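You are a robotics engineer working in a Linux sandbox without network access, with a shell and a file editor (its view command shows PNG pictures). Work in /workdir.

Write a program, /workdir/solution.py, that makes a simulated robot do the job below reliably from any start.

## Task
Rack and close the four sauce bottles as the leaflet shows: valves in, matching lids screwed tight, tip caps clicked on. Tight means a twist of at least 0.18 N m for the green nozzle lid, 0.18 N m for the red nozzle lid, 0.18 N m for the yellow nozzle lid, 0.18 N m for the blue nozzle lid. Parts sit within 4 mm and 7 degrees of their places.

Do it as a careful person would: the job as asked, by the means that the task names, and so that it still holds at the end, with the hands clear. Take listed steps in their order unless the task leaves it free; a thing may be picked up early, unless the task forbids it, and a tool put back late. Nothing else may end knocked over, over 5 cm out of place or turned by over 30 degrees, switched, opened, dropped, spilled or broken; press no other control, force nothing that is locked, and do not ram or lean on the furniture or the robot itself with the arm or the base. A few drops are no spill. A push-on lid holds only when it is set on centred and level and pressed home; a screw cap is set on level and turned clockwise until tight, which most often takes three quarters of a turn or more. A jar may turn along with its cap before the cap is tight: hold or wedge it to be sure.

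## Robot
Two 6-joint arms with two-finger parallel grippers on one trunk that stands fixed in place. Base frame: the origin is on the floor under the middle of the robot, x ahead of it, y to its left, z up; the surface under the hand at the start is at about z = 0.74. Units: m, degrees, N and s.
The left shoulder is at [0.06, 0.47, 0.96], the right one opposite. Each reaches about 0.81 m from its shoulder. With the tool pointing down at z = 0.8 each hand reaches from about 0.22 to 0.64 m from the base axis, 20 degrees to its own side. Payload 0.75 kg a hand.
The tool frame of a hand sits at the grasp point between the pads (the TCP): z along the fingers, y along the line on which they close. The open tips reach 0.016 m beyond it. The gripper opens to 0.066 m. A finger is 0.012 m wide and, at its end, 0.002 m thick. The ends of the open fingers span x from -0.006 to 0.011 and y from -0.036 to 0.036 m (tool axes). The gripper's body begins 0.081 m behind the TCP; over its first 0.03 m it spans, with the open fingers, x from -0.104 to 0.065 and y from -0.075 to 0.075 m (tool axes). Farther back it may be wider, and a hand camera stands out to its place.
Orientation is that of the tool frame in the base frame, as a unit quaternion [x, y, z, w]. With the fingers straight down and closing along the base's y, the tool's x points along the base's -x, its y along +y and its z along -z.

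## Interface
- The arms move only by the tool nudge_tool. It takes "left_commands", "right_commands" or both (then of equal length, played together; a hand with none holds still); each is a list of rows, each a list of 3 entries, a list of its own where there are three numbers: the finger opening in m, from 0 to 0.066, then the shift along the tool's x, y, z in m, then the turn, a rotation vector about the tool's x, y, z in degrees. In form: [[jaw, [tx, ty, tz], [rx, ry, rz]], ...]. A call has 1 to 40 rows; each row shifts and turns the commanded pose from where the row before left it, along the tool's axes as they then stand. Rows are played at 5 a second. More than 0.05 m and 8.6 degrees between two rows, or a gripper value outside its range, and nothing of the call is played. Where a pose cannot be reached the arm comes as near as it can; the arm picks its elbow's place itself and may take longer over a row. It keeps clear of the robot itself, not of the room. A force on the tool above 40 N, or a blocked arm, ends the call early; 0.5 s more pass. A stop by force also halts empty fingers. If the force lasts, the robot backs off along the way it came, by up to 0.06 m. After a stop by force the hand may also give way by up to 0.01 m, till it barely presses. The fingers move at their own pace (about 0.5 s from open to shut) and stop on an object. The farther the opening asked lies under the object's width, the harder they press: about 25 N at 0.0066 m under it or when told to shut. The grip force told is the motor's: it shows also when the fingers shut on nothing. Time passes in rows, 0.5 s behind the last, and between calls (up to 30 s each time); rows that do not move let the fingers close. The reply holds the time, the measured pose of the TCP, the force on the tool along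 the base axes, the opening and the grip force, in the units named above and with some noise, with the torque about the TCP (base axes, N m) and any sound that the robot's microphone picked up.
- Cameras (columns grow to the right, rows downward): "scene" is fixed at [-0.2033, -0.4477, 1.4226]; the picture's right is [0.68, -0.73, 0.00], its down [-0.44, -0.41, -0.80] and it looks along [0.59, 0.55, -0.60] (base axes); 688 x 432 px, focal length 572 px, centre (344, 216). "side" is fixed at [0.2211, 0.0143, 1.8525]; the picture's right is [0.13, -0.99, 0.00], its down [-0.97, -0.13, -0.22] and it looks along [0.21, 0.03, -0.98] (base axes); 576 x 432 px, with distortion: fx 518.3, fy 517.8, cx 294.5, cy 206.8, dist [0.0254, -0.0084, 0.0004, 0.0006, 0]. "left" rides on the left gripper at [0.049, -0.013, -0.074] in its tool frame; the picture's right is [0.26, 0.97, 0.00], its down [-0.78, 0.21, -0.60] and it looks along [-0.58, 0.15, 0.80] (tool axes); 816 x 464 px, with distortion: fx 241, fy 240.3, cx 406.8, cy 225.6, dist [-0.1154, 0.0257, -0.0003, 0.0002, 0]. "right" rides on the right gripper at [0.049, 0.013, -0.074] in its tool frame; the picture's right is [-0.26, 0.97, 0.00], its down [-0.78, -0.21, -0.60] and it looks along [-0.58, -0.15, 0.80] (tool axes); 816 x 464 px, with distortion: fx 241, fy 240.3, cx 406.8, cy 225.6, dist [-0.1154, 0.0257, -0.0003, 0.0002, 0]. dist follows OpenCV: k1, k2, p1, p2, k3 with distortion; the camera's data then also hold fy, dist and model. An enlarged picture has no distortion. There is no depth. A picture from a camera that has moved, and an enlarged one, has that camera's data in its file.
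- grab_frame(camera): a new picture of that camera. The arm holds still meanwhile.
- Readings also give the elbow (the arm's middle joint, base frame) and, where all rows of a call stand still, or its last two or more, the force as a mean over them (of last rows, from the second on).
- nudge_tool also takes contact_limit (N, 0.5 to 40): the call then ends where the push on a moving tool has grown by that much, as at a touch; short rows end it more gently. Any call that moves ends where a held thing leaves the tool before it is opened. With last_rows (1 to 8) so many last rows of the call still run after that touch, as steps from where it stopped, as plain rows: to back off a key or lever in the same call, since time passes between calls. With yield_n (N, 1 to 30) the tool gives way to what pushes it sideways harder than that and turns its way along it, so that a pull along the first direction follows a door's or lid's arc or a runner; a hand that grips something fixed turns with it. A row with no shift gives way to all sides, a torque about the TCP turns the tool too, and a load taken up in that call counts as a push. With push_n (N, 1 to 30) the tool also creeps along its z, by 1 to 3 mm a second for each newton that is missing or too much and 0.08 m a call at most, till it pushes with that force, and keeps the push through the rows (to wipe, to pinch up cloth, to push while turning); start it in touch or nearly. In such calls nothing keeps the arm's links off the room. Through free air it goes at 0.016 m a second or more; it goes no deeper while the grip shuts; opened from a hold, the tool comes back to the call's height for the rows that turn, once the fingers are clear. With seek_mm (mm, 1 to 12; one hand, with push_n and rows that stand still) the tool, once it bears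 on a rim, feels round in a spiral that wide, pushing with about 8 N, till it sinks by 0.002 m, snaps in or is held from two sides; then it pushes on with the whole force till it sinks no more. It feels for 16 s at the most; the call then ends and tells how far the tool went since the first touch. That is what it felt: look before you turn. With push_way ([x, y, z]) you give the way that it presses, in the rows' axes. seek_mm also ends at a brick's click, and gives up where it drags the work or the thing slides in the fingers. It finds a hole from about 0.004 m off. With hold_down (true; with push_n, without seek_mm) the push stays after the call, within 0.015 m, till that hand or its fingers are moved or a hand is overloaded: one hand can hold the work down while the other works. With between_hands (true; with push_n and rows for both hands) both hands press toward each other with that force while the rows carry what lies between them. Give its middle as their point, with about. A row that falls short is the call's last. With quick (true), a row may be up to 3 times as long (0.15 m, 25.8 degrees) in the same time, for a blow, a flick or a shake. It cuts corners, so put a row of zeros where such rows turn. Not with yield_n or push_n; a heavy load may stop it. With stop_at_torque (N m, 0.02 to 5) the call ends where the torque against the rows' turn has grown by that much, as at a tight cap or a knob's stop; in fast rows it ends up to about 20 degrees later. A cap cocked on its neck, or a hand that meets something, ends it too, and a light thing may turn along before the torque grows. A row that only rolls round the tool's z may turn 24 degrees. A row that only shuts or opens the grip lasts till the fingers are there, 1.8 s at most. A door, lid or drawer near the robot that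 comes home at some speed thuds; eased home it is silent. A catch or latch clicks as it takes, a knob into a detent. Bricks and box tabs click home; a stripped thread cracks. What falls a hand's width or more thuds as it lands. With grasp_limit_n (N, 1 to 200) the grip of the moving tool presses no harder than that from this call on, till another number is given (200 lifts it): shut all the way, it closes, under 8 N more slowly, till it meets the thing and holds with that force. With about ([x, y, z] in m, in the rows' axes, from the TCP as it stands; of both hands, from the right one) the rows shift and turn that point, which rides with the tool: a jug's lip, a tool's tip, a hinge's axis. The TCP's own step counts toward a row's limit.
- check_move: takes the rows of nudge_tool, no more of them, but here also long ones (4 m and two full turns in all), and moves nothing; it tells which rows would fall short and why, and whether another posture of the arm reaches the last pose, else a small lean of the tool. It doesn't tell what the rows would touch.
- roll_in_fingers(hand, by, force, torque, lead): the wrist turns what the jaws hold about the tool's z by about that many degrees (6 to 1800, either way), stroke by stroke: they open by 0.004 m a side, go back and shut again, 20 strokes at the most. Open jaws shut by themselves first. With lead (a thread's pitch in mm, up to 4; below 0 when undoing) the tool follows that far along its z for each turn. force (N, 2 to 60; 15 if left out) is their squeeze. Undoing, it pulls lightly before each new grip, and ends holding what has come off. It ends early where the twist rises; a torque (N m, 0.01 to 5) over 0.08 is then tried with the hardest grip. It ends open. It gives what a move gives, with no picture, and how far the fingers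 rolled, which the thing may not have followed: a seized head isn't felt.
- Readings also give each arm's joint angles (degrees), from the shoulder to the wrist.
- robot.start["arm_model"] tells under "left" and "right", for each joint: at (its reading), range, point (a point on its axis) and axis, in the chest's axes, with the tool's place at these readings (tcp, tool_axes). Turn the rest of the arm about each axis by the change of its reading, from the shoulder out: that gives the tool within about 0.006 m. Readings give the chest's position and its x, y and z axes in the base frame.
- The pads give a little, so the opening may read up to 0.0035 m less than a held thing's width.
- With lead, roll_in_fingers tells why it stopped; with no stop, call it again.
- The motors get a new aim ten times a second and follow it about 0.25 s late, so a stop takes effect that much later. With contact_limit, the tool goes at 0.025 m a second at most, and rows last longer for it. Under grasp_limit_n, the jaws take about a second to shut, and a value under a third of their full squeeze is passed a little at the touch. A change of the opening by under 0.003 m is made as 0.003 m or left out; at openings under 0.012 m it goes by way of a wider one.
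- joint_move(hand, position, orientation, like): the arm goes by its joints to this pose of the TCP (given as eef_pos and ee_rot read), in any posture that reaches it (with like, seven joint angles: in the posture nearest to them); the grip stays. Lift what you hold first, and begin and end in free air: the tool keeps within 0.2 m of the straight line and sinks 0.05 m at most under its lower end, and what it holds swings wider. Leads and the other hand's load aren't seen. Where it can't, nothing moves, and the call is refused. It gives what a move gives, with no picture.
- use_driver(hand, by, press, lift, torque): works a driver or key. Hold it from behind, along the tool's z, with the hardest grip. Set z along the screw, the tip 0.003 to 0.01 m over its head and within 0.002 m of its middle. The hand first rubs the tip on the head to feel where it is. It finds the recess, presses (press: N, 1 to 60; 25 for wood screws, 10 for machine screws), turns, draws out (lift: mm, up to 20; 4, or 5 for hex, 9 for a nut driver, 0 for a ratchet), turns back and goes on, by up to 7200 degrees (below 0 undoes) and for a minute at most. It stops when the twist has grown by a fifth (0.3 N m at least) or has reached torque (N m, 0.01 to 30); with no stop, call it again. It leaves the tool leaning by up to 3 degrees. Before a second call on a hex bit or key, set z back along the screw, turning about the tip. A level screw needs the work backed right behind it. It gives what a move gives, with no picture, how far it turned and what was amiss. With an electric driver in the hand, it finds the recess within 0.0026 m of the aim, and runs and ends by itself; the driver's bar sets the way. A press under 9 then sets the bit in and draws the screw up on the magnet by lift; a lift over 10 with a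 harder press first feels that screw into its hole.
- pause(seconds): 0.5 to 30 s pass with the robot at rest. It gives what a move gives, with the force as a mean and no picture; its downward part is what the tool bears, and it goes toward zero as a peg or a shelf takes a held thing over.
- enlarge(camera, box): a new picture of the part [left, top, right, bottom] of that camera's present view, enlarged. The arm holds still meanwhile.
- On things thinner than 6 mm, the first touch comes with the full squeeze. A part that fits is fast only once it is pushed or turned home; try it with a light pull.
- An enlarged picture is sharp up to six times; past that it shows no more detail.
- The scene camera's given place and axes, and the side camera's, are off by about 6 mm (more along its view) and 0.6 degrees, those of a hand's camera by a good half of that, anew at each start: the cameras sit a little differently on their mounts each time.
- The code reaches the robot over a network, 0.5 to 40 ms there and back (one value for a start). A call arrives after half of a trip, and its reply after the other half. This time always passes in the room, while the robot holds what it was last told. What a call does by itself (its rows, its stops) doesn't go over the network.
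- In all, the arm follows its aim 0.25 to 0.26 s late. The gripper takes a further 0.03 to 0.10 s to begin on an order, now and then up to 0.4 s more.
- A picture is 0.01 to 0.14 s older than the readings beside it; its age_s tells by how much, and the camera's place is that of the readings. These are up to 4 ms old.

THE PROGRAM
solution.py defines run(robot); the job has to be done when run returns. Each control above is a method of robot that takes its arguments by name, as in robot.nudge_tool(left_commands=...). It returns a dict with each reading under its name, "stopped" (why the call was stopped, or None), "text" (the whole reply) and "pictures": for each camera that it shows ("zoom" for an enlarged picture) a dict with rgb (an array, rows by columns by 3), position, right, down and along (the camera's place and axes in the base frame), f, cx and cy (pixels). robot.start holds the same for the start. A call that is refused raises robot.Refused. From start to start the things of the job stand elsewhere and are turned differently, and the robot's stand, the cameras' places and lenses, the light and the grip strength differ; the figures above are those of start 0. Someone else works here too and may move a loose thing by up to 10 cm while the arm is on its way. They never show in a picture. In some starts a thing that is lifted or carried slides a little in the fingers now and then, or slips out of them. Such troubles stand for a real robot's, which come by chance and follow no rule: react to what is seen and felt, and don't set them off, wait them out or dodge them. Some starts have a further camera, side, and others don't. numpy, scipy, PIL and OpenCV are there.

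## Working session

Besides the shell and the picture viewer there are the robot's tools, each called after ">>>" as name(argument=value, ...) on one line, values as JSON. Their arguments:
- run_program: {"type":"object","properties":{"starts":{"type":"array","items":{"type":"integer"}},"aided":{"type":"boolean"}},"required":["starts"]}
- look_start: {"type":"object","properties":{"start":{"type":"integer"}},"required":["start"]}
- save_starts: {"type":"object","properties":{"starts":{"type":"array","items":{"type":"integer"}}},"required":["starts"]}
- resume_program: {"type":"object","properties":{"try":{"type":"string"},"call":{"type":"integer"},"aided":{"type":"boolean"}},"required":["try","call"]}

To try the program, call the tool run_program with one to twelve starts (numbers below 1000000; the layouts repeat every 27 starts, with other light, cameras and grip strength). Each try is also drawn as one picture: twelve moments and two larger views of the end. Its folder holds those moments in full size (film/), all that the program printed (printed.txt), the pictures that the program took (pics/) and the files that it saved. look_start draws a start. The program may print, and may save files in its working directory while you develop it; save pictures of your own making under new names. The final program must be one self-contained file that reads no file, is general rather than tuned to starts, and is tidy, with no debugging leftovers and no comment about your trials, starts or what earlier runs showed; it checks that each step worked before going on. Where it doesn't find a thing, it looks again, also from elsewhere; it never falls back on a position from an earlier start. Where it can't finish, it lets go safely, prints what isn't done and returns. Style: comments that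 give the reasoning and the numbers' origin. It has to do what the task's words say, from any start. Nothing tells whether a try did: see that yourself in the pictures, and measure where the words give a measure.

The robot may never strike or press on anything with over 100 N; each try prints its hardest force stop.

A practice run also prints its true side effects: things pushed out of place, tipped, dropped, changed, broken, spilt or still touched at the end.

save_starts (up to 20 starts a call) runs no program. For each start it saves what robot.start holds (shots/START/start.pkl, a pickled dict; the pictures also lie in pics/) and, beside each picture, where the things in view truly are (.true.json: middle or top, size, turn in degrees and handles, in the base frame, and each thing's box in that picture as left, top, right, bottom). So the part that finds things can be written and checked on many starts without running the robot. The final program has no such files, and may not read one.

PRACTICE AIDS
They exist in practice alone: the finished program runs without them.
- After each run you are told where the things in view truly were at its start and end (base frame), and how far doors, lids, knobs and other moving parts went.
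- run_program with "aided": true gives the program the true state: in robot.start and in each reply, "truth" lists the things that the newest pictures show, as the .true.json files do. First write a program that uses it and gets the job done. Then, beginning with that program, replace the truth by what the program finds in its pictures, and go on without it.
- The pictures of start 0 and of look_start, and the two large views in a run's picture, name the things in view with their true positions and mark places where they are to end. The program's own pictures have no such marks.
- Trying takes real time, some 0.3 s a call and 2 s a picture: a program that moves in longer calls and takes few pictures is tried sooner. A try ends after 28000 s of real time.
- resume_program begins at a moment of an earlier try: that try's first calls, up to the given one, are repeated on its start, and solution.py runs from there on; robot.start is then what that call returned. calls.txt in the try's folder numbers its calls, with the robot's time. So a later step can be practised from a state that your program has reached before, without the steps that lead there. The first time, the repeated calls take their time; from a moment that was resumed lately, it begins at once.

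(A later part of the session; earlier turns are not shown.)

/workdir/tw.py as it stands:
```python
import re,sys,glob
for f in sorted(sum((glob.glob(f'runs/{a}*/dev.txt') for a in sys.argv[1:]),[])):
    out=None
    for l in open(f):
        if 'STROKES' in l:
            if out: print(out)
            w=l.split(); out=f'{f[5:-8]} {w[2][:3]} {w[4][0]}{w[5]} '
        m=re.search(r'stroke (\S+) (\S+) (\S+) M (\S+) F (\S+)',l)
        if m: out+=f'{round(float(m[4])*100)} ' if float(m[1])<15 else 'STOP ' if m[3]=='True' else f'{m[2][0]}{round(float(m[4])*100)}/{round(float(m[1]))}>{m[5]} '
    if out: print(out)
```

```bash
cd /workdir; python3 tw.py 044; grep "!!\|END" runs/044*/dev.txt | cut -c10-170; for d in runs/044*; do echo $d $(grep -h "grasped w 2[345]" $d/dev.txt | awk '{print $6}' | head -3); done
```

```text
044_start54 red l40 13 16 17 18 34 STOP f34/26>27 f40/28>29 f50/30>32 f39/32>33 f45/32>35 
044_start54 yel r45 19 16 18 19 14 19 14 21 31 STOP f38/26>31 f42/28>34 f45/30>34 f45/30>37 f39/29>38 
044_start54 gre l20 12 0 10 11 16 STOP f30/26>32 f29/28>33 f32/30>29 f39/30>29 f29/30>33 
044_start54 blu r40 21 13 18 17 18 g31/26>29 g30/26>31 STOP f36/26>32 f37/28>34 f40/30>35 f39/30>34 f36/30>37 
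044_start55 red l15 6 12 11 8 20 STOP f37/26>29 f29/28>30 f29/30>35 f32/31>35 f42/31>31 
044_start55 yel l30 16 18 16 15 34 g36/26>34 g29/26>30 STOP f35/26>31 f27/28>34 f33/30>36 f30/30>38 f29/28>32 
044_start55 gre l5 4 5 6 0 16 STOP f36/26>28 f26/28>30 f32/30>31 f34/32>33 f34/32>32 
044_start55 blu r15 7 10 10 9 24 STOP f28/26>31 f26/28>31 f32/30>32 f32/31>33 f34/31>32 
044_start60 red l15 13 9 13 10 29 g29/26>29 STOP f25/26>29 f33/28>31 f31/30>30 f38/32>35 f43/32>31 
044_start60 yel l30 19 20 16 17 27 STOP f26/26>33 f42/28>32 f33/29>33 f35/29>31 f32/29>33 
044_start60 gre l5 7 4 4 6 17 STOP f27/26>30 f33/28>29 f31/30>31 f36/32>31 f26/32>33 
044_start60 blu r15 11 13 8 10 23 STOP f33/26>33 f36/28>33 f36/29>33 f34/29>35 f42/29>33 
044_start62 red l25 11 14 12 12 27 STOP f28/26>31 f42/28>31 f38/30>31 f30/31>35 f30/31>31 
044_start62 yel r15 6 13 6 10 24 STOP f30/26>27 f33/28>30 f43/30>29 f29/31>36 f35/31>35 
044_start62 gre l10 6 11 8 6 23 STOP f27/26>28 f31/28>32 f35/30>33 f34/32>34 f36/32>31 
044_start62 blu r5 3 3 4 0 19 STOP f30/26>27 f33/28>30 f38/30>30 f39/32>34 f41/32>33 
044_start67 red l15 9 8 13 12 36 STOP f30/26>31 f36/28>34 f41/30>36 f43/30>31 f40/30>33 
044_start67 yel r30 19 7 16 20 26 g33/26>33 STOP f24/26>31 f42/28>29 f19/30>37 f29/29>35 f27/29>36 
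044_start67 gre l5 11 7 5 10 17 STOP f37/26>27 f37/28>30 f37/30>34 f37/29>31 f37/29>34 
044_start67 blu r10 4 7 7 7 19 STOP f44/26>26 f34/28>31 f29/30>33 f36/32>35 
044_start67 blu r25 24 27 STOP f33/26>28 f22/28>30 f23/30>36 f37/30>34 f27/30>37 
044_start73 red r35 16 18 17 18 30 STOP f19/26>34 f29/28>35 f28/28>32 f10/28>37 f35/27>30 
044_start73 yel r20 9 14 11 6 22 STOP f28/26>28 f23/28>33 f29/30>35 f23/30>31 f24/30>35 
044_start73 gre l35 18 18 19 17 32 STOP f40/26>28 f35/28>31 f42/30>31 f43/32>34 f44/32>34 
044_start73 blu r5 8 8 6 5 18 g30/26>28 STOP f30/26>30 f34/28>31 f37/30>34 f35/32>35 f38/31>32 
start54/dev.txt:[1061] !! All four bottles are racked and closed.
start54/dev.txt:[1061] END cpu 92 real 3253
start55/dev.txt:[878] !! All four bottles are racked and closed.
start55/dev.txt:[878] END cpu 80 real 2679
start60/dev.txt:[872] !! All four bottles are racked and closed.
start60/dev.txt:[872] END cpu 79 real 2767
start62/dev.txt:[866] !! All four bottles are racked and closed.
start62/dev.txt:[866] END cpu 83 real 2644
start67/dev.txt:[280] !! no longer where it was: red lid
start67/dev.txt:[783] !! a move was stopped: stopped in row 11 (right hand): the force on the tool passed its limit at 40 N (the readings are from after the stop
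start67/dev.txt:[969] !! All four bottles are racked and closed.
start67/dev.txt:[969] END cpu 91 real 3108
start73/dev.txt:[113] !! a move was stopped: stopped in row 4 (left hand): the held thing left the tool; the commanded pose is now the measured one
start73/dev.txt:[939] !! All four bottles are racked and closed.
start73/dev.txt:[939] END cpu 86 real 3044
runs/044_start54 32.9 33.4 32.6
runs/044_start55 26.6 27.0 26.8
runs/044_start60 21.7 22.3 22.2
runs/044_start62 31.9 31.9 32.3
runs/044_start67 31.0 30.9 31.4
runs/044_start73 31.8 32.2 32.1
```

```bash
cd /workdir && ls && wc -l src/*.py && cat build.sh
```

```text
ba.pkl
ba.py
build.sh
cl.py
dev.py
ed.py
exp
fingers.pkl
ksim.py
leaflets.pkl
lib.py
mont.py
pics
plot.py
prof_init.pkl
racks.pkl
replay.py
runs
shots
solution.py
src
src_old
start0
stops.py
t1.py
t10.py
t11.py
t12.py
t13.py
t14.py
t15.py
t16.py
t17.py
t2.py
t20.py
t21.py
t22.py
t23.py
t24.py
t3.py
t30.py
t31.py
t32.py
t33.py
t34.py
t4.py
t40.py
t41.py
t42.py
t43.py
t44.py
t5.py
t50.py
t51.py
t52.py
t53.py
t54.py
t55.py
t6.py
t60.py
t61.py
t62.py
t63.py
t64.py
t65.py
t66.py
t67.py
t68.py
t69.py
t7.py
t70.py
t71.py
t72.py
t8.py
t9.py
tw.py
v
wide.pkl
worlds
    97 src/a_geom.py
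   271 src/b_shapes.py
   237 src/c_vision.py
   275 src/d_arm.py
   173 src/e_plan.py
   239 src/f_scene.py
   275 src/g_bench.py
   317 src/h_work.py
   607 src/i_job.py
  2491 total
#!/bin/bash
cd /workdir; cat src/*.py > lib.py; cat src/*.py "$@" > solution.py
```

```bash
cd /workdir && cat src/i_job.py
```

```text
# ------------------------------------------------------------- handling parts

def holding(arm, frame):
    """The tool's pose with the held part at that pose."""
    return frame @ inv(arm.in_hand)


def foot(arm):
    return carry(arm.tool, arm.in_hand[:3, 3])


def holds(arm):
    """Whether the fingers are still held apart; the thinnest piece of any part is 8 mm wide."""
    return arm.width > 4 * MM


class Handler(Planner):
    """Takes round parts, sets them down, and stands them up when they have toppled."""

    def look_held(self, arm):
        """Find how the part sits in the fingers. They centre it between them, but it may slide or swivel."""
        part = arm.held
        # The fingers hide much of a small part, and its shadow on them has edges of its own.
        for reach, swivel, seen in ((3 * MM, 2, SEEN), (12 * MM, 10, 0.3)):
            if not holds(arm):
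                raise Trouble(f"the {part.name} is not in the fingers")
            fit = self.look(arm, part, reach, np.r_[reach, 1 * MM, reach, np.radians([0.8, swivel, 0.005])])
            if fit.share > seen:
                arm.in_hand = inv(arm.tool) @ fit.frame
                return
        raise Trouble(f"the {part.name} is not seen in the fingers")

    def grasp(self, part, move):
        """Come down on a part and shut the fingers on it; gives the tool's pose in the part's frame."""
        arm = move.arm
        if not part.angle % 180:
            part.frame = level(*part.place, yaw_of(move.take))
        grip, lift = inv(part.frame) @ move.take, headroom(part, carry(move.take, PAD)[2])
        self.park(self.other(arm))
        arm.jaw = jaw_for(move.width)
        self.travel(arm, raised(move.take, lift))
        self.locate(arm, part, 6 * MM, self.glance(arm))
        arm.move(raised(part.frame @ grip, lift - 0.005), part.frame @ grip, step=0.015)
        self.locate(arm, part, 3 * MM)
        arm.settle(part.frame @ grip, PAD, 1 * MM, 1 * MM)
        arm.grip(0.0, still=2)
        if abs(arm.width - move.width) > 5 * MM:
            raise Trouble(f"the fingers shut to {arm.width} m on the {part.name}")
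        return grip

    def fetch(self, part, move):
        """Take a part and lift it; gives the pose in which the move is to leave it."""
        arm = move.arm
        goal = move.put @ inv(self.grasp(part, move)) @ part.bodies[0][1]
        part.lay(part.placed()[0][1])
        arm.held, arm.source, arm.load = part, part.frame, HANDLING[part.kind].weight
        arm.in_hand = inv(arm.tool) @ part.frame
        arm.in_hand[1, 3] -= carry(arm.in_hand, UP * HANDLING[part.kind].waist)[1]
        self.rise(arm, 0.02)
        self.look_held(arm)
        return goal

    def lower(self, arm, goal, **options):
        """Lower the held part to a pose in which it is borne; aim 2 mm deeper, so that it does touch."""
        play({arm: arm.aims(spaced([arm.tool, holding(arm, raised(goal, -2 * MM))], 0.012))}, **options)

    def unload(self, arm):
        """From here on the part is borne by what it stands on, though the fingers are still shut."""
        arm.held.frame, arm.held, arm.load = levelled(arm.tool @ arm.in_hand), None, 0.0

    def withdraw(self, arm, lift=0.02):
        arm.jaw = arm.jaw or jaw_for(arm.width)
        play({arm: arm.aims([arm.tool])}, still=2)
        self.rise(arm, lift)

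    def relocate(self, part, move):
        """Carry an upright part to another place on the table, and see that it stands there."""
        arm, goal = move.arm, self.fetch(part, move)
        self.travel(arm, holding(arm, raised(goal, 0.02)))
        self.glance(arm)
        self.look_held(arm)
        self.lower(arm, goal)
        self.unload(arm)
        self.withdraw(arm)
        self.locate(arm, part, 4 * MM)

    def make_room(self, room_without, places):
        away = self.in_the_way(room_without, places)
        while away:
            part = away.pop(0)
            self.relocate(part, self.aside(part, room_without, away))

    def clear_behind(self):
        """Bring forward the parts that no hand will get at once the bottles stand before them."""
        for part in self.loose():
            if part.round and self.access_later(part) < min(ENOUGH, self.access(part, self.loose())) - 2 * MM:
                with contextlib.suppress(NoWay):
                    if self.access(part) < LEAST:
                        self.make_room(functools.partial(self.access, part), [part.place])
                    move = self.aside(part, lambda but: AMPLE, [])
                    self.relocate(part, move)

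    def examine(self, part, place, rests, slack=LEEWAY):
        """See from near by whether a lost part is about that place, upright or at one of the rests, and how.
        It takes two sides: from one alone, a cap that stands has the outline of one that lies."""
        def rate(guesses, reach):
            view = arm.zoom(around(np.vstack([guess.corners() for guess in guesses]), reach + 1 * MM))
            return {guess: match(view, guess, self.bodies(), reach, place[2], slack) for guess in guesses}

        scores = {}
        for move in itertools.islice(self.viewpoints(part, place), 4):
            arm = move.arm
            self.park(self.other(arm))
            arm.jaw = OPEN
            with contextlib.suppress(NoWay):
                self.travel(arm, move.take)
                if not scores:
                    rough = rate([part.at(level(*place, yaw), angle) for angle in (0, *rests) for yaw in np.radians(
                        np.arange(0, 360, 15 if angle % 180 else 360))], 0.015 + part.shape.height / 3)
                    ranked = sorted(rough, key=rough.get, reverse=True)
                    scores = {guess: [] for angle in (0, *rests) for guess in [g for g in ranked if g.angle == angle][:4]}
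                for guess, score in rate(scores, 3 * MM).items():
                    scores[guess].append(score)
                best = max(scores, key=lambda guess: np.mean(scores[guess]))
                if np.mean(scores[best]) < MATCH:
                    # Begin anew from the next side.
                    scores = {}
                elif len(scores[best]) == 2:
                    break
        if scores:
            part.lay(best.frame, best.angle)
            self.things.append(part)
        return part in self.things

    def stand_up(self, part):
        """Turn a toppled part upright again."""
        for _ in range(5):
            if self.fallen_grips(part)[1].max() < ENOUGH - 2 * MM:
                self.make_room(lambda but: self.fallen_grips(part, but)[1].max(), [part.place])
            move = self.righting(part)
            arm, goal = move.arm, self.fetch(part, move)
            self.rise(arm, 0.02)
            self.travel(arm, holding(arm, raised(goal, 0.04)))
            self.look_held(arm)
            self.lower(arm, goal)
            self.unload(arm)
            self.lose(part)
            self.withdraw(arm, part.shape.height + 0.01)
            if not self.examine(part, np.r_[carry(goal, UP * part.shape.height / 4)[:2], TABLE], HANDLING[part.kind].rests):
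                raise Trouble(f"the {part.name} is not seen where it was set down")
            if not part.angle:
                return
        raise Trouble(f"the {part.name} does not stay upright")

    def let_go(self, arm, put_back):
        """Set down what the arm holds, where it came from or else right below; open, and go up clear of everything."""
        arm.anchor()
        part = arm.held
        if part and holds(arm) and put_back:
            self.rise(arm)
            self.travel(arm, holding(arm, raised(arm.source, 0.03)))
            with contextlib.suppress(Trouble):
                self.look_held(arm)
            self.lower(arm, arm.source)
        elif part and holds(arm):
            # Anything may be below, so feel for it; with a limit above what friction alone can read.
            self.bodies()
            with contextlib.suppress(Trouble):
                self.lower(arm, raised(part.frame, TABLE - part.corners()[:, 2].min()), contact_limit=25)
            arm.anchor()
        if part:
            self.unload(arm)
            self.lose(part)
        self.withdraw(arm, max(0.02, 0.95 - arm.tool[2, 3]))

    def recover(self):
        """Bring both arms home with empty hands, and remember the tilts at which things went wrong."""
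        for arm in self.arms:
            if not arm.held and apart(arm.tool, self.home(arm))[0] < 0.03:
                continue
            arm.dislike += 3 * MM * np.exp(-((TILTS - tilt_of(arm.tool)) / 10) ** 2)
            for put_back in (True, True, False):
                try:
                    self.let_go(arm, put_back)
                    self.park(arm)
                    break
                except Trouble as trouble:
                    print(trouble)


# -------------------------------------------------------------------- the job

# The middle slots come first, while the outer ones still leave the hands room.
ORDER = ("red", "yellow", "green", "blue")
# Where a part is offered to its seat: where that is seen, twice, and then around it.
OFFERS = [np.zeros(3)] * 2 + [1.6 * MM * np.array([np.cos(a), np.sin(a), 0]) for a in np.radians([0, 180, 60, 240, 120, 300])]
# Pressed down, a bottle resists a twist with about 0.009 N m for each N: 12 N keep it still while
# its lid runs down the thread, and with 26 N it only turns along at about 0.23 N m.
LIGHT_PRESS, HARD_PRESS = 12.0, 26.0
# The twist in N m that the task asks of each lid.
TWIST = 0.18


def ramp(arm, goal, first, last):
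    """Aims that change a downward push by 3 N a row; a sudden one would overshoot."""
    pushes = np.linspace(first, last, int(abs(last - first) / 3) + 2)[1:]
    return arm.aims([goal] * len(pushes), -np.outer(pushes, UP))


def plate_end(arm, frame):
    return carry(frame, list(itertools.product((-0.036, 0.036), (0.1 * arm.side, 0.18 * arm.side), (0, 0.01))))


class Job(Handler):
    """The steps of the leaflet, each with its check."""

    def part(self, kind, colour):
        return next(part for part in self.parts if (part.kind, part.colour) == (kind, colour))

    def carrier(self, kind, colour):
        """The thing that takes a part, and the seat in that thing's frame."""
        seat = np.array([0, SLOTS[COLOURS.index(colour)] * (kind == "bottle"), HANDLING[kind].seat])
        return self.plate if kind == "bottle" else self.part("lid" if kind == "cap" else "bottle", colour), seat

    def seated(self, kind, colour):
        """The part of that kind that has been set on at that colour's slot, or None."""
        return next((part for part in self.parts if part.kind == kind and part.on is self.carrier(kind, colour)[0]
                     and part.colour in (colour, "orange")), None)

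    def is_done(self, kind, colour):
        part = self.plate if kind == "plate" else self.seated(kind, colour)
        return part is not None and part.on is not None and (part.fast or kind not in ("lid", "cap"))

    # Parts that have got lost.

    def seek_on_seat(self, part):
        """A part that was last known right over a seat of its own may well be on it."""
        for colour in COLOURS:
            carrier, seat = self.carrier(part.kind, colour)
            place = carry(carrier.frame, seat)
            if (part.colour in (colour, "orange") and carrier.on and not self.seated(part.kind, colour)
                    and np.linalg.norm((part.place - place)[:2]) < 0.025 and self.examine(part, place, [], 0.01)):
                if np.linalg.norm((part.place - place)[:2]) < 5 * MM and part.place[2] < place[2] + 4 * MM:
                    part.on = carrier
                return

    def seek_in(self, chart, tried):
        """Look for the lost parts in a chart's views. The patches of their colours
        are examined, unless they have been tried, since they may have toppled."""
        if self.plate in self.lost() and evidence(chart.views, self.plate.at(self.plate_seat()), self.bodies()) > 0.45:
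            self.join_plate()
        self.detect(chart, "plate")
        self.detect(chart, "bottle")
        for part in [part for part in self.lost() if part.round]:
            radius = part.shape.radius
            votes = chart.discs([part.colour], radius, self.bodies(), 0.7 * radius, 0)[part.colour]
            patches = [peak for peak in chart.peaks(votes, 5, radius + 0.02) if peak[0] > 0.2]
            for _, place in sorted(patches, key=lambda peak: np.linalg.norm(peak[1] - part.place) - peak[0])[:3]:
                if part in self.lost() and all(np.linalg.norm(place - old) > 0.015 for old in tried[part]):
                    tried[part].append(place)
                    on_base = BASE.covers(carry(inv(self.rack.frame), [place])[:, :2], 0)[0]
                    self.examine(part, place + UP * BASE.height * on_base, HANDLING[part.kind].rests)

    def seek(self, kind):
        """Look for each part that has got lost, and once more when the turn of its kind has come:
        first with the arm on whose side it was, then with the other, then from elsewhere."""
        before = {part: part.place.copy() for part in self.lost() if self.sought[part] <= (part.kind == kind)}
        for part in before:
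            if part.round:
                self.seek_on_seat(part)
        side = sum(place[1] - self.rack.place[1] for place in before.values())
        views, tried = [], collections.defaultdict(list)
        for lookouts, arm in itertools.product((LOOKOUTS, OVERHEADS), sorted(self.arms, key=lambda arm: -arm.side * side)):
            if before.keys() & self.lost():
                views += self.look_around(arm, lookouts)
                self.seek_in(self.chart(views), tried)
        # One that could not be examined may still be plain from afar as a part that stands.
        for small in KINDS[2:] if views else ():
            self.detect(self.chart(views), small)
        self.trusted.update({part: place for part, place in before.items() if np.linalg.norm(part.place - place) < 0.01})
        self.sought = collections.Counter({part: self.sought[part] + (part in before) for part in self.lost()})

    # The plate. Its two holes fit their pins to 0.75 mm, so each hand guides its own end.

    def carry_plate(self, *frames):
        arms = [arm for arm in self.arms if arm.held]
        ends = [arm.tool @ arm.in_hand for arm in arms]
        way = spaced([between(ends[0], ends[-1], 0.5), *frames], 0.02, 3)
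        play({arm: arm.aims([holding(arm, frame) for frame in way]) for arm in arms})

    def look_at_end(self, arm, frame, reach, degrees):
        """The plate's pose as this arm sees its own end."""
        spread = spread_of(self.plate, reach, 3 * MM, degrees)
        fit = self.look(arm, self.plate, reach, spread, plate_end(arm, frame), frame=frame)
        if fit.share < SEEN:
            self.lose(self.plate)
            raise Trouble("the plate is not seen where it was")
        return fit.frame

    def release_plate(self):
< truncated lines 303-306 >
...ised(arm.tool, 0.03)], 0.02)) for arm in self.arms})

    def take_plate(self):
        ends = carry(self.plate.frame, np.outer(POSTS, [0, 1, 0]))
        if self.plate_grips()[0] < ENOUGH - 2 * MM:
            self.make_room(lambda but: self.plate_grips(but)[0], [self.plate.place, self.rack.place, *ends])
        room, grips = self.plate_grips()
        if room < LEAST:
            raise Trouble("the hands have no room at the plate")
        for arm in self.arms:
            arm.jaw = jaw_for(TAB)
            self.travel(arm, raised(self.plate.frame @ grips[arm], 0.03))
            self.glance(arm)
        seen = {arm: self.look_at_end(arm, self.plate.frame, 6 * MM, 0.6) for arm in self.arms}
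        play({arm: arm.aims(spaced([arm.tool, raised(seen[arm] @ grips[arm], 0.018), seen[arm] @ grips[arm]], 0.012))
              for arm in self.arms})
        for arm in self.arms:
            arm.settle(seen[arm] @ grips[arm], PAD, 1 * MM)
        for arm in self.arms:
            arm.jaw = 0.0
        play({arm: [] for arm in self.arms}, still=2)
        for arm in self.arms:
            arm.held, arm.in_hand, arm.source, arm.load = self.plate, inv(arm.tool) @ seen[arm], self.plate.frame, 0.6

    def hang_plate(self, before, seat):
        """See both holes and both pins, and lower the one onto the other; tells whether both went on."""
        self.carry_plate(before)
        holes, pins = {}, {}
        for arm in self.arms:
            if not holds(arm):
                raise Trouble(f"the plate is not in the {arm.hand} hand")
            arm.in_hand = inv(arm.tool) @ self.look_at_end(arm, arm.tool @ arm.in_hand, 4 * MM, 2)
            post = self.rack.placed()[1 + self.arms.index(arm)][1]
            fit = self.look(arm, self.rack, 4 * MM, spread_of(self.rack, 4 * MM, 3 * MM, 0.4),
                            carry(post, POST.corners * [3, 2, 1.1]))
            if fit.share < SEEN:
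                raise Trouble("the rack's posts are not seen where they were")
            holes[arm] = carry(arm.in_hand, (0, arm.side * POSTS[0], 0))
            pins[arm] = carry(fit.frame @ inv(self.rack.frame) @ seat, (0, arm.side * POSTS[0], 0))

        def bring(height):
            aims = {}
            for arm in self.arms:
                goal = holding(arm, seat)
                goal[:3, 3] += pins[arm] + UP * height - carry(goal, holes[arm])
                aims[arm] = arm.aims(spaced([arm.tool, goal], 0.01))
            play(aims)
            return max(carry(arm.tool, holes[arm])[2] - pins[arm][2] for arm in self.arms)

        # The pins stand 18.5 mm over the posts.
        for height in (0.026, 0.022, 0.022):
            bring(height)
        if bring(0.011) < 0.015 and bring(-0.003) < 0.003:
            return True
        bring(0.026)
        return False

    def mount_plate(self):
        if self.plate in self.lost():
            raise Trouble("the plate is not to be seen")
        self.clear_behind()
        self.take_plate()
        origin, (lifted, before, _, seat) = self.plate.frame, self.plate_way()
        try:
            self.carry_plate(lifted)
            if not any(self.hang_plate(before, seat) for _ in range(4)):
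                raise Trouble("the plate does not go onto the pins")
        except Trouble:
            for arm in self.arms:
                arm.anchor()
                arm.held = arm.held if holds(arm) else None
            if any(arm.held for arm in self.arms):
                self.bodies()
                self.carry_plate(raised(self.plate.frame, max(0, lifted[2, 3] - self.plate.place[2])), lifted, origin)
            self.release_plate()
            self.lose(self.plate)
            raise
        self.release_plate()
        for arm in self.arms:
            off = plate_end(arm, self.look_at_end(arm, seat, 4 * MM, 1)) - plate_end(arm, seat)
            if np.linalg.norm(off.mean(0)) > 7 * MM:
                self.lose(self.plate)
                raise Trouble("the plate does not lie on its posts")
        self.join_plate()

    def join_plate(self):
        """On its posts the plate is one body with the rack, and is placed by whichever of the two is in sight."""
        seat = self.plate_seat()
        self.plate.frame, self.plate.on = seat, self.rack
        self.plate.bodies = BODIES["plate"] + [(shape, inv(seat) @ at) for shape, at in self.rack.placed()]
        self.things = [thing for thing in self.things if thing not in (self.rack, self.plate)] + [self.plate]

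    # The round parts.

    def centre_stack(self, place):
        """A bottle has some play in the rack, and all that is on it goes along."""
        for thing in self.stack(place):
            thing.frame = level(*place[:2], thing.place[2])

    def find_seat(self, arm, carrier, seat, entry):
        """Where this arm sees the seat: straight under the mouth, since that is what the part must meet."""
        mouth, (x, y) = seat + UP * entry, (0.025, 0.025) if carrier.round else (0.06, 0.1)
        near = carry(carrier.frame, mouth + list(itertools.product((-x, x), (-y, y), (-0.05, 0))))
        hidden = True
        for reach in (4 * MM, 8 * MM):
            fit = self.look(arm, carrier, reach, spread_of(carrier, reach, 3 * MM, 0.6), near)
            hidden &= fit.hidden
            # A far end of the plate alone, with few edge points, would tell too little about the hole.
            if fit.share > SEEN and (carrier.round or fit.count > 160):
                if carrier.round:
                    self.centre_stack(carry(fit.frame, mouth))
                return carry(fit.frame, mouth) - UP * entry
        if carrier.round and not hidden:
            raise Trouble(f"the {carrier.name} is not seen where it was")
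        # What is out of sight is taken to stand where it was last seen.
        return carry(carrier.frame, seat)

    def insert(self, arm, carrier, seat, yaw):
        """Offer the held part to its seat until it goes in, and lower it there; gives the seat's place."""
        part = arm.held
        how = HANDLING[part.kind]
        self.travel(arm, holding(arm, level(*carry(carrier.frame, seat) + UP * how.clear, yaw)))
        for offer in OFFERS:
            self.look_held(arm)
            place = self.find_seat(arm, carrier, seat, how.entry)
            mouth = level(*place + offer + UP * how.entry, yaw)
            ready = holding(arm, raised(mouth, 3.5 * MM))
            arm.move(ready, step=0.01)
            arm.settle(ready, arm.in_hand[:3, 3], 0.6 * MM)
            # An aim 6.5 mm past a rim presses on it with no more than about 7 N.
            play({arm: arm.aims(spaced([arm.tool, holding(arm, raised(mouth, -6.5 * MM))], 0.005))})
            if foot(arm)[2] < mouth[2, 3] - 3.2 * MM:
                self.lower(arm, level(*foot(arm)[:2], place[2] + (part.kind == "cap") * 2 * MM, yaw))
                self.look_held(arm)
                if np.linalg.norm(foot(arm) - place) < 5 * MM and lean(arm.tool @ arm.in_hand) < 7:
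                    return place
            arm.move(raised(arm.tool, place[2] + how.clear - foot(arm)[2]), step=0.015)
        raise Trouble(f"the {part.name} does not go onto the {carrier.name}")

    def set_on(self, part, move, carrier, seat):
        arm, goal = move.arm, self.fetch(part, move)
        arm.heard = ""
        place = self.insert(arm, carrier, seat, yaw_of(goal))
        self.unload(arm)
        part.on = carrier
        part.fast = part.kind == "cap" and self.click(arm)
        self.withdraw(arm)
        self.locate(arm, part, 4 * MM)
        off = part.place - place
        if not part.fast and (np.hypot(*off[:2]) > 4 * MM or abs(off[2]) > 4 * MM):
            part.on = None
            raise Trouble(f"the {part.name} is seen {off.round(4)} m off its seat")

    def bring(self, kind, colour, patient):
        """Bring a part to its seat, by way of the table where no single grip will do. While it
        is patient, it leaves a part that is hemmed in until others have gone."""
        carrier, seat = self.carrier(kind, colour)
        place = carry(carrier.frame, seat)
        for _ in range(4):
            plans = [(part, *self.plan(part, place)) for part in self.loose()
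                     if part.kind == kind and part.colour in (colour, "orange") and not part.angle]
            if not plans:
                raise Trouble(f"no {kind} for the {colour} slot is seen standing")
            part, room, move, direct = max(plans, key=lambda plan: min(plan[1], ENOUGH) + ENOUGH / 2 * plan[3]
                                           - 0.002 * np.linalg.norm(plan[0].place - place))
            if room < ENOUGH - 2 * MM and patient:
                return
            if room < LEAST:
                self.make_room(lambda but: self.plan(part, place, but)[0], [part.place, place])
                room, move, direct = self.plan(part, place)
                if room <= 0:
                    raise Trouble(f"no hand has room for the {part.name}")
            if direct:
                return self.set_on(part, move, carrier, seat)
            self.relocate(part, move)

    def click(self, arm):
        """Press the cap in the fingers home, each time harder; tells whether it was heard to snap."""
        goal, push = raised(arm.tool, -1 * MM), 0
        for harder in (17, 24, 31):
            if "snap" not in arm.heard:
                play({arm: ramp(arm, goal, push, harder)}, still=2)
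                push = harder
        play({arm: ramp(arm, arm.tool, push, 0)})
        return "snap" in arm.heard

    def press_cap(self, cap):
        takes = self.takes(cap)
        move = best_move(takes, takes)
        self.grasp(cap, move)
        move.arm.heard = ""
        cap.fast = self.click(move.arm)
        self.withdraw(move.arm)
        self.locate(move.arm, cap, 4 * MM)

    def swing(self, arm, lid, tilt, heading, lift=0.0, press=0.0, **options):
        """Turn the hand about a lid to that heading, by 5 degrees a row."""
        way = (heading - np.degrees(yaw_of(arm.tool)) + 180) % 360 - 180
        headings = np.linspace(heading - way, heading, int(abs(way) / 5) + 2)[1:]
        return play({arm: arm.aims([cone_grip(lid, h, tilt, lift) for h in headings], -press * UP)}, still=0, **options)

    def stroke(self, arm, lid, tilt, span, press, **options):
        """Take the lid by its cone with the fingertips on its top, press, turn, and
        let go; tells whether the lid's resistance ended the turn."""
        self.swing(arm, lid, tilt, span[0], 5 * MM)
        self.follow(arm, lid)
        grip = cone_grip(lid, span[0], tilt)
        play({arm: arm.aims([raised(grip, 2 * MM), grip], -2 * UP)})
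        arm.grip(0.0, still=2)
        if abs(arm.width - width_of(lid)) > 5 * MM:
            raise Trouble(f"the fingers shut to {arm.width} m on the {lid.name}'s cone")
        # The push comes in a call of its own, so that the twist is counted from there on.
        play({arm: ramp(arm, grip, 2, press)}, still=0)
        resisted = self.swing(arm, lid, tilt, span[1], press=press, **options)
        if not resisted:
            play({arm: ramp(arm, arm.tool, press, 1)}, still=0)
        arm.jaw = jaw_for(width_of(lid))
        play({arm: arm.aims([arm.tool])})
        return resisted

    def screw(self, lid):
        """Run a lid down its thread in long light strokes, and turn it in short hard ones until it resists."""
        arm, tilt, long, short = self.strokes(lid)
        tight = TABLE + BASE.height + TIGHT_AT
        self.park(self.other(arm))
        arm.jaw = jaw_for(width_of(lid))
        self.travel(arm, cone_grip(lid, short.mean(), tilt, 0.04))
        self.follow(arm, lid)
        arm.move(cone_grip(lid, short.mean(), tilt, 5 * MM), step=0.015)
        # From where it is set on, a lid takes about 560 degrees.
        for _ in range(int(np.ceil(min(560, (lid.place[2] - tight) / PITCH * 360) / np.ptp(long)))):
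            self.stroke(arm, lid, tilt, long, LIGHT_PRESS)
        # The told torque holds the joints' friction; the stop on torque does not, so that is the check.
        if not any(self.stroke(arm, lid, tilt, short, HARD_PRESS, stop_at_torque=TWIST) for _ in range(10)):
            raise Trouble(f"the {lid.name} does not get tight")
        # For a margin, whole strokes follow in which the bottle turns along. They press as much
        # harder as keeps the force read 4 N short of the 40 N at which the robot stops.
        press, friction = HARD_PRESS, 4.0
        for _ in range(5):
            arm.strain = 0.0
            self.stroke(arm, lid, tilt, short, press)
            friction = max(friction, arm.strain - press)
            press = np.clip(36 - friction, HARD_PRESS, press + 2)
        self.rise(arm, 0.02)
        self.follow(arm, lid)
        if lid.place[2] > tight + 3 * MM:
            raise Trouble(f"the {lid.name} sticks {lid.place[2] - tight:.4f} m above its seat")
        lid.fast = True

    def follow(self, arm, lid):
        self.locate(arm, lid, 4 * MM)
        self.centre_stack(lid.place)

    # The whole.

    def assemble(self, kind, colour, patient):
        """Do one step of the leaflet, after setting right whatever has got lost or has toppled."""
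        self.seek(kind)
        for part in self.loose():
            if part.angle:
                try:
                    self.stand_up(part)
                except NoWay:
                    # One that cannot be got at now need not hold up the others.
                    if (part.kind, part.colour) == (kind, colour) or any(arm.held for arm in self.arms):
                        raise
        if kind == "plate":
            return self.plate.on or self.mount_plate()
        if self.seated(kind, colour) is None:
            self.bring(kind, colour, patient)
        part = self.seated(kind, colour)
        if part is not None and not self.is_done(kind, colour):
            self.screw(part) if kind == "lid" else self.press_cap(part)

    def work(self):
        self.survey()
        for (below, kind), patient, colour in itertools.product(itertools.pairwise((None, *KINDS)), (True, False, False), ORDER):
            for _ in range(3):
                if self.is_done(kind, colour) or below and not self.is_done(below, colour):
                    break
                try:
                    self.assemble(kind, colour, patient)
                    for arm in self.arms:
                        arm.dislike[:] = 0
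                    break
                except Trouble as trouble:
                    print(trouble)
                    self.recover()
        for arm in self.arms:
            self.park(arm)


def run(robot):
    job = Job(robot)
    try:
        job.work()
    except Trouble as trouble:
        print(trouble)
        job.recover()
    missing = ["plate"] * (job.plate.on is None) + [
        f"{colour} {kind}" for kind in KINDS[1:] for colour in COLOURS if not job.is_done(kind, colour)]
    print("Not done: " + ", ".join(missing) if missing else "All four bottles are racked and closed.")
```

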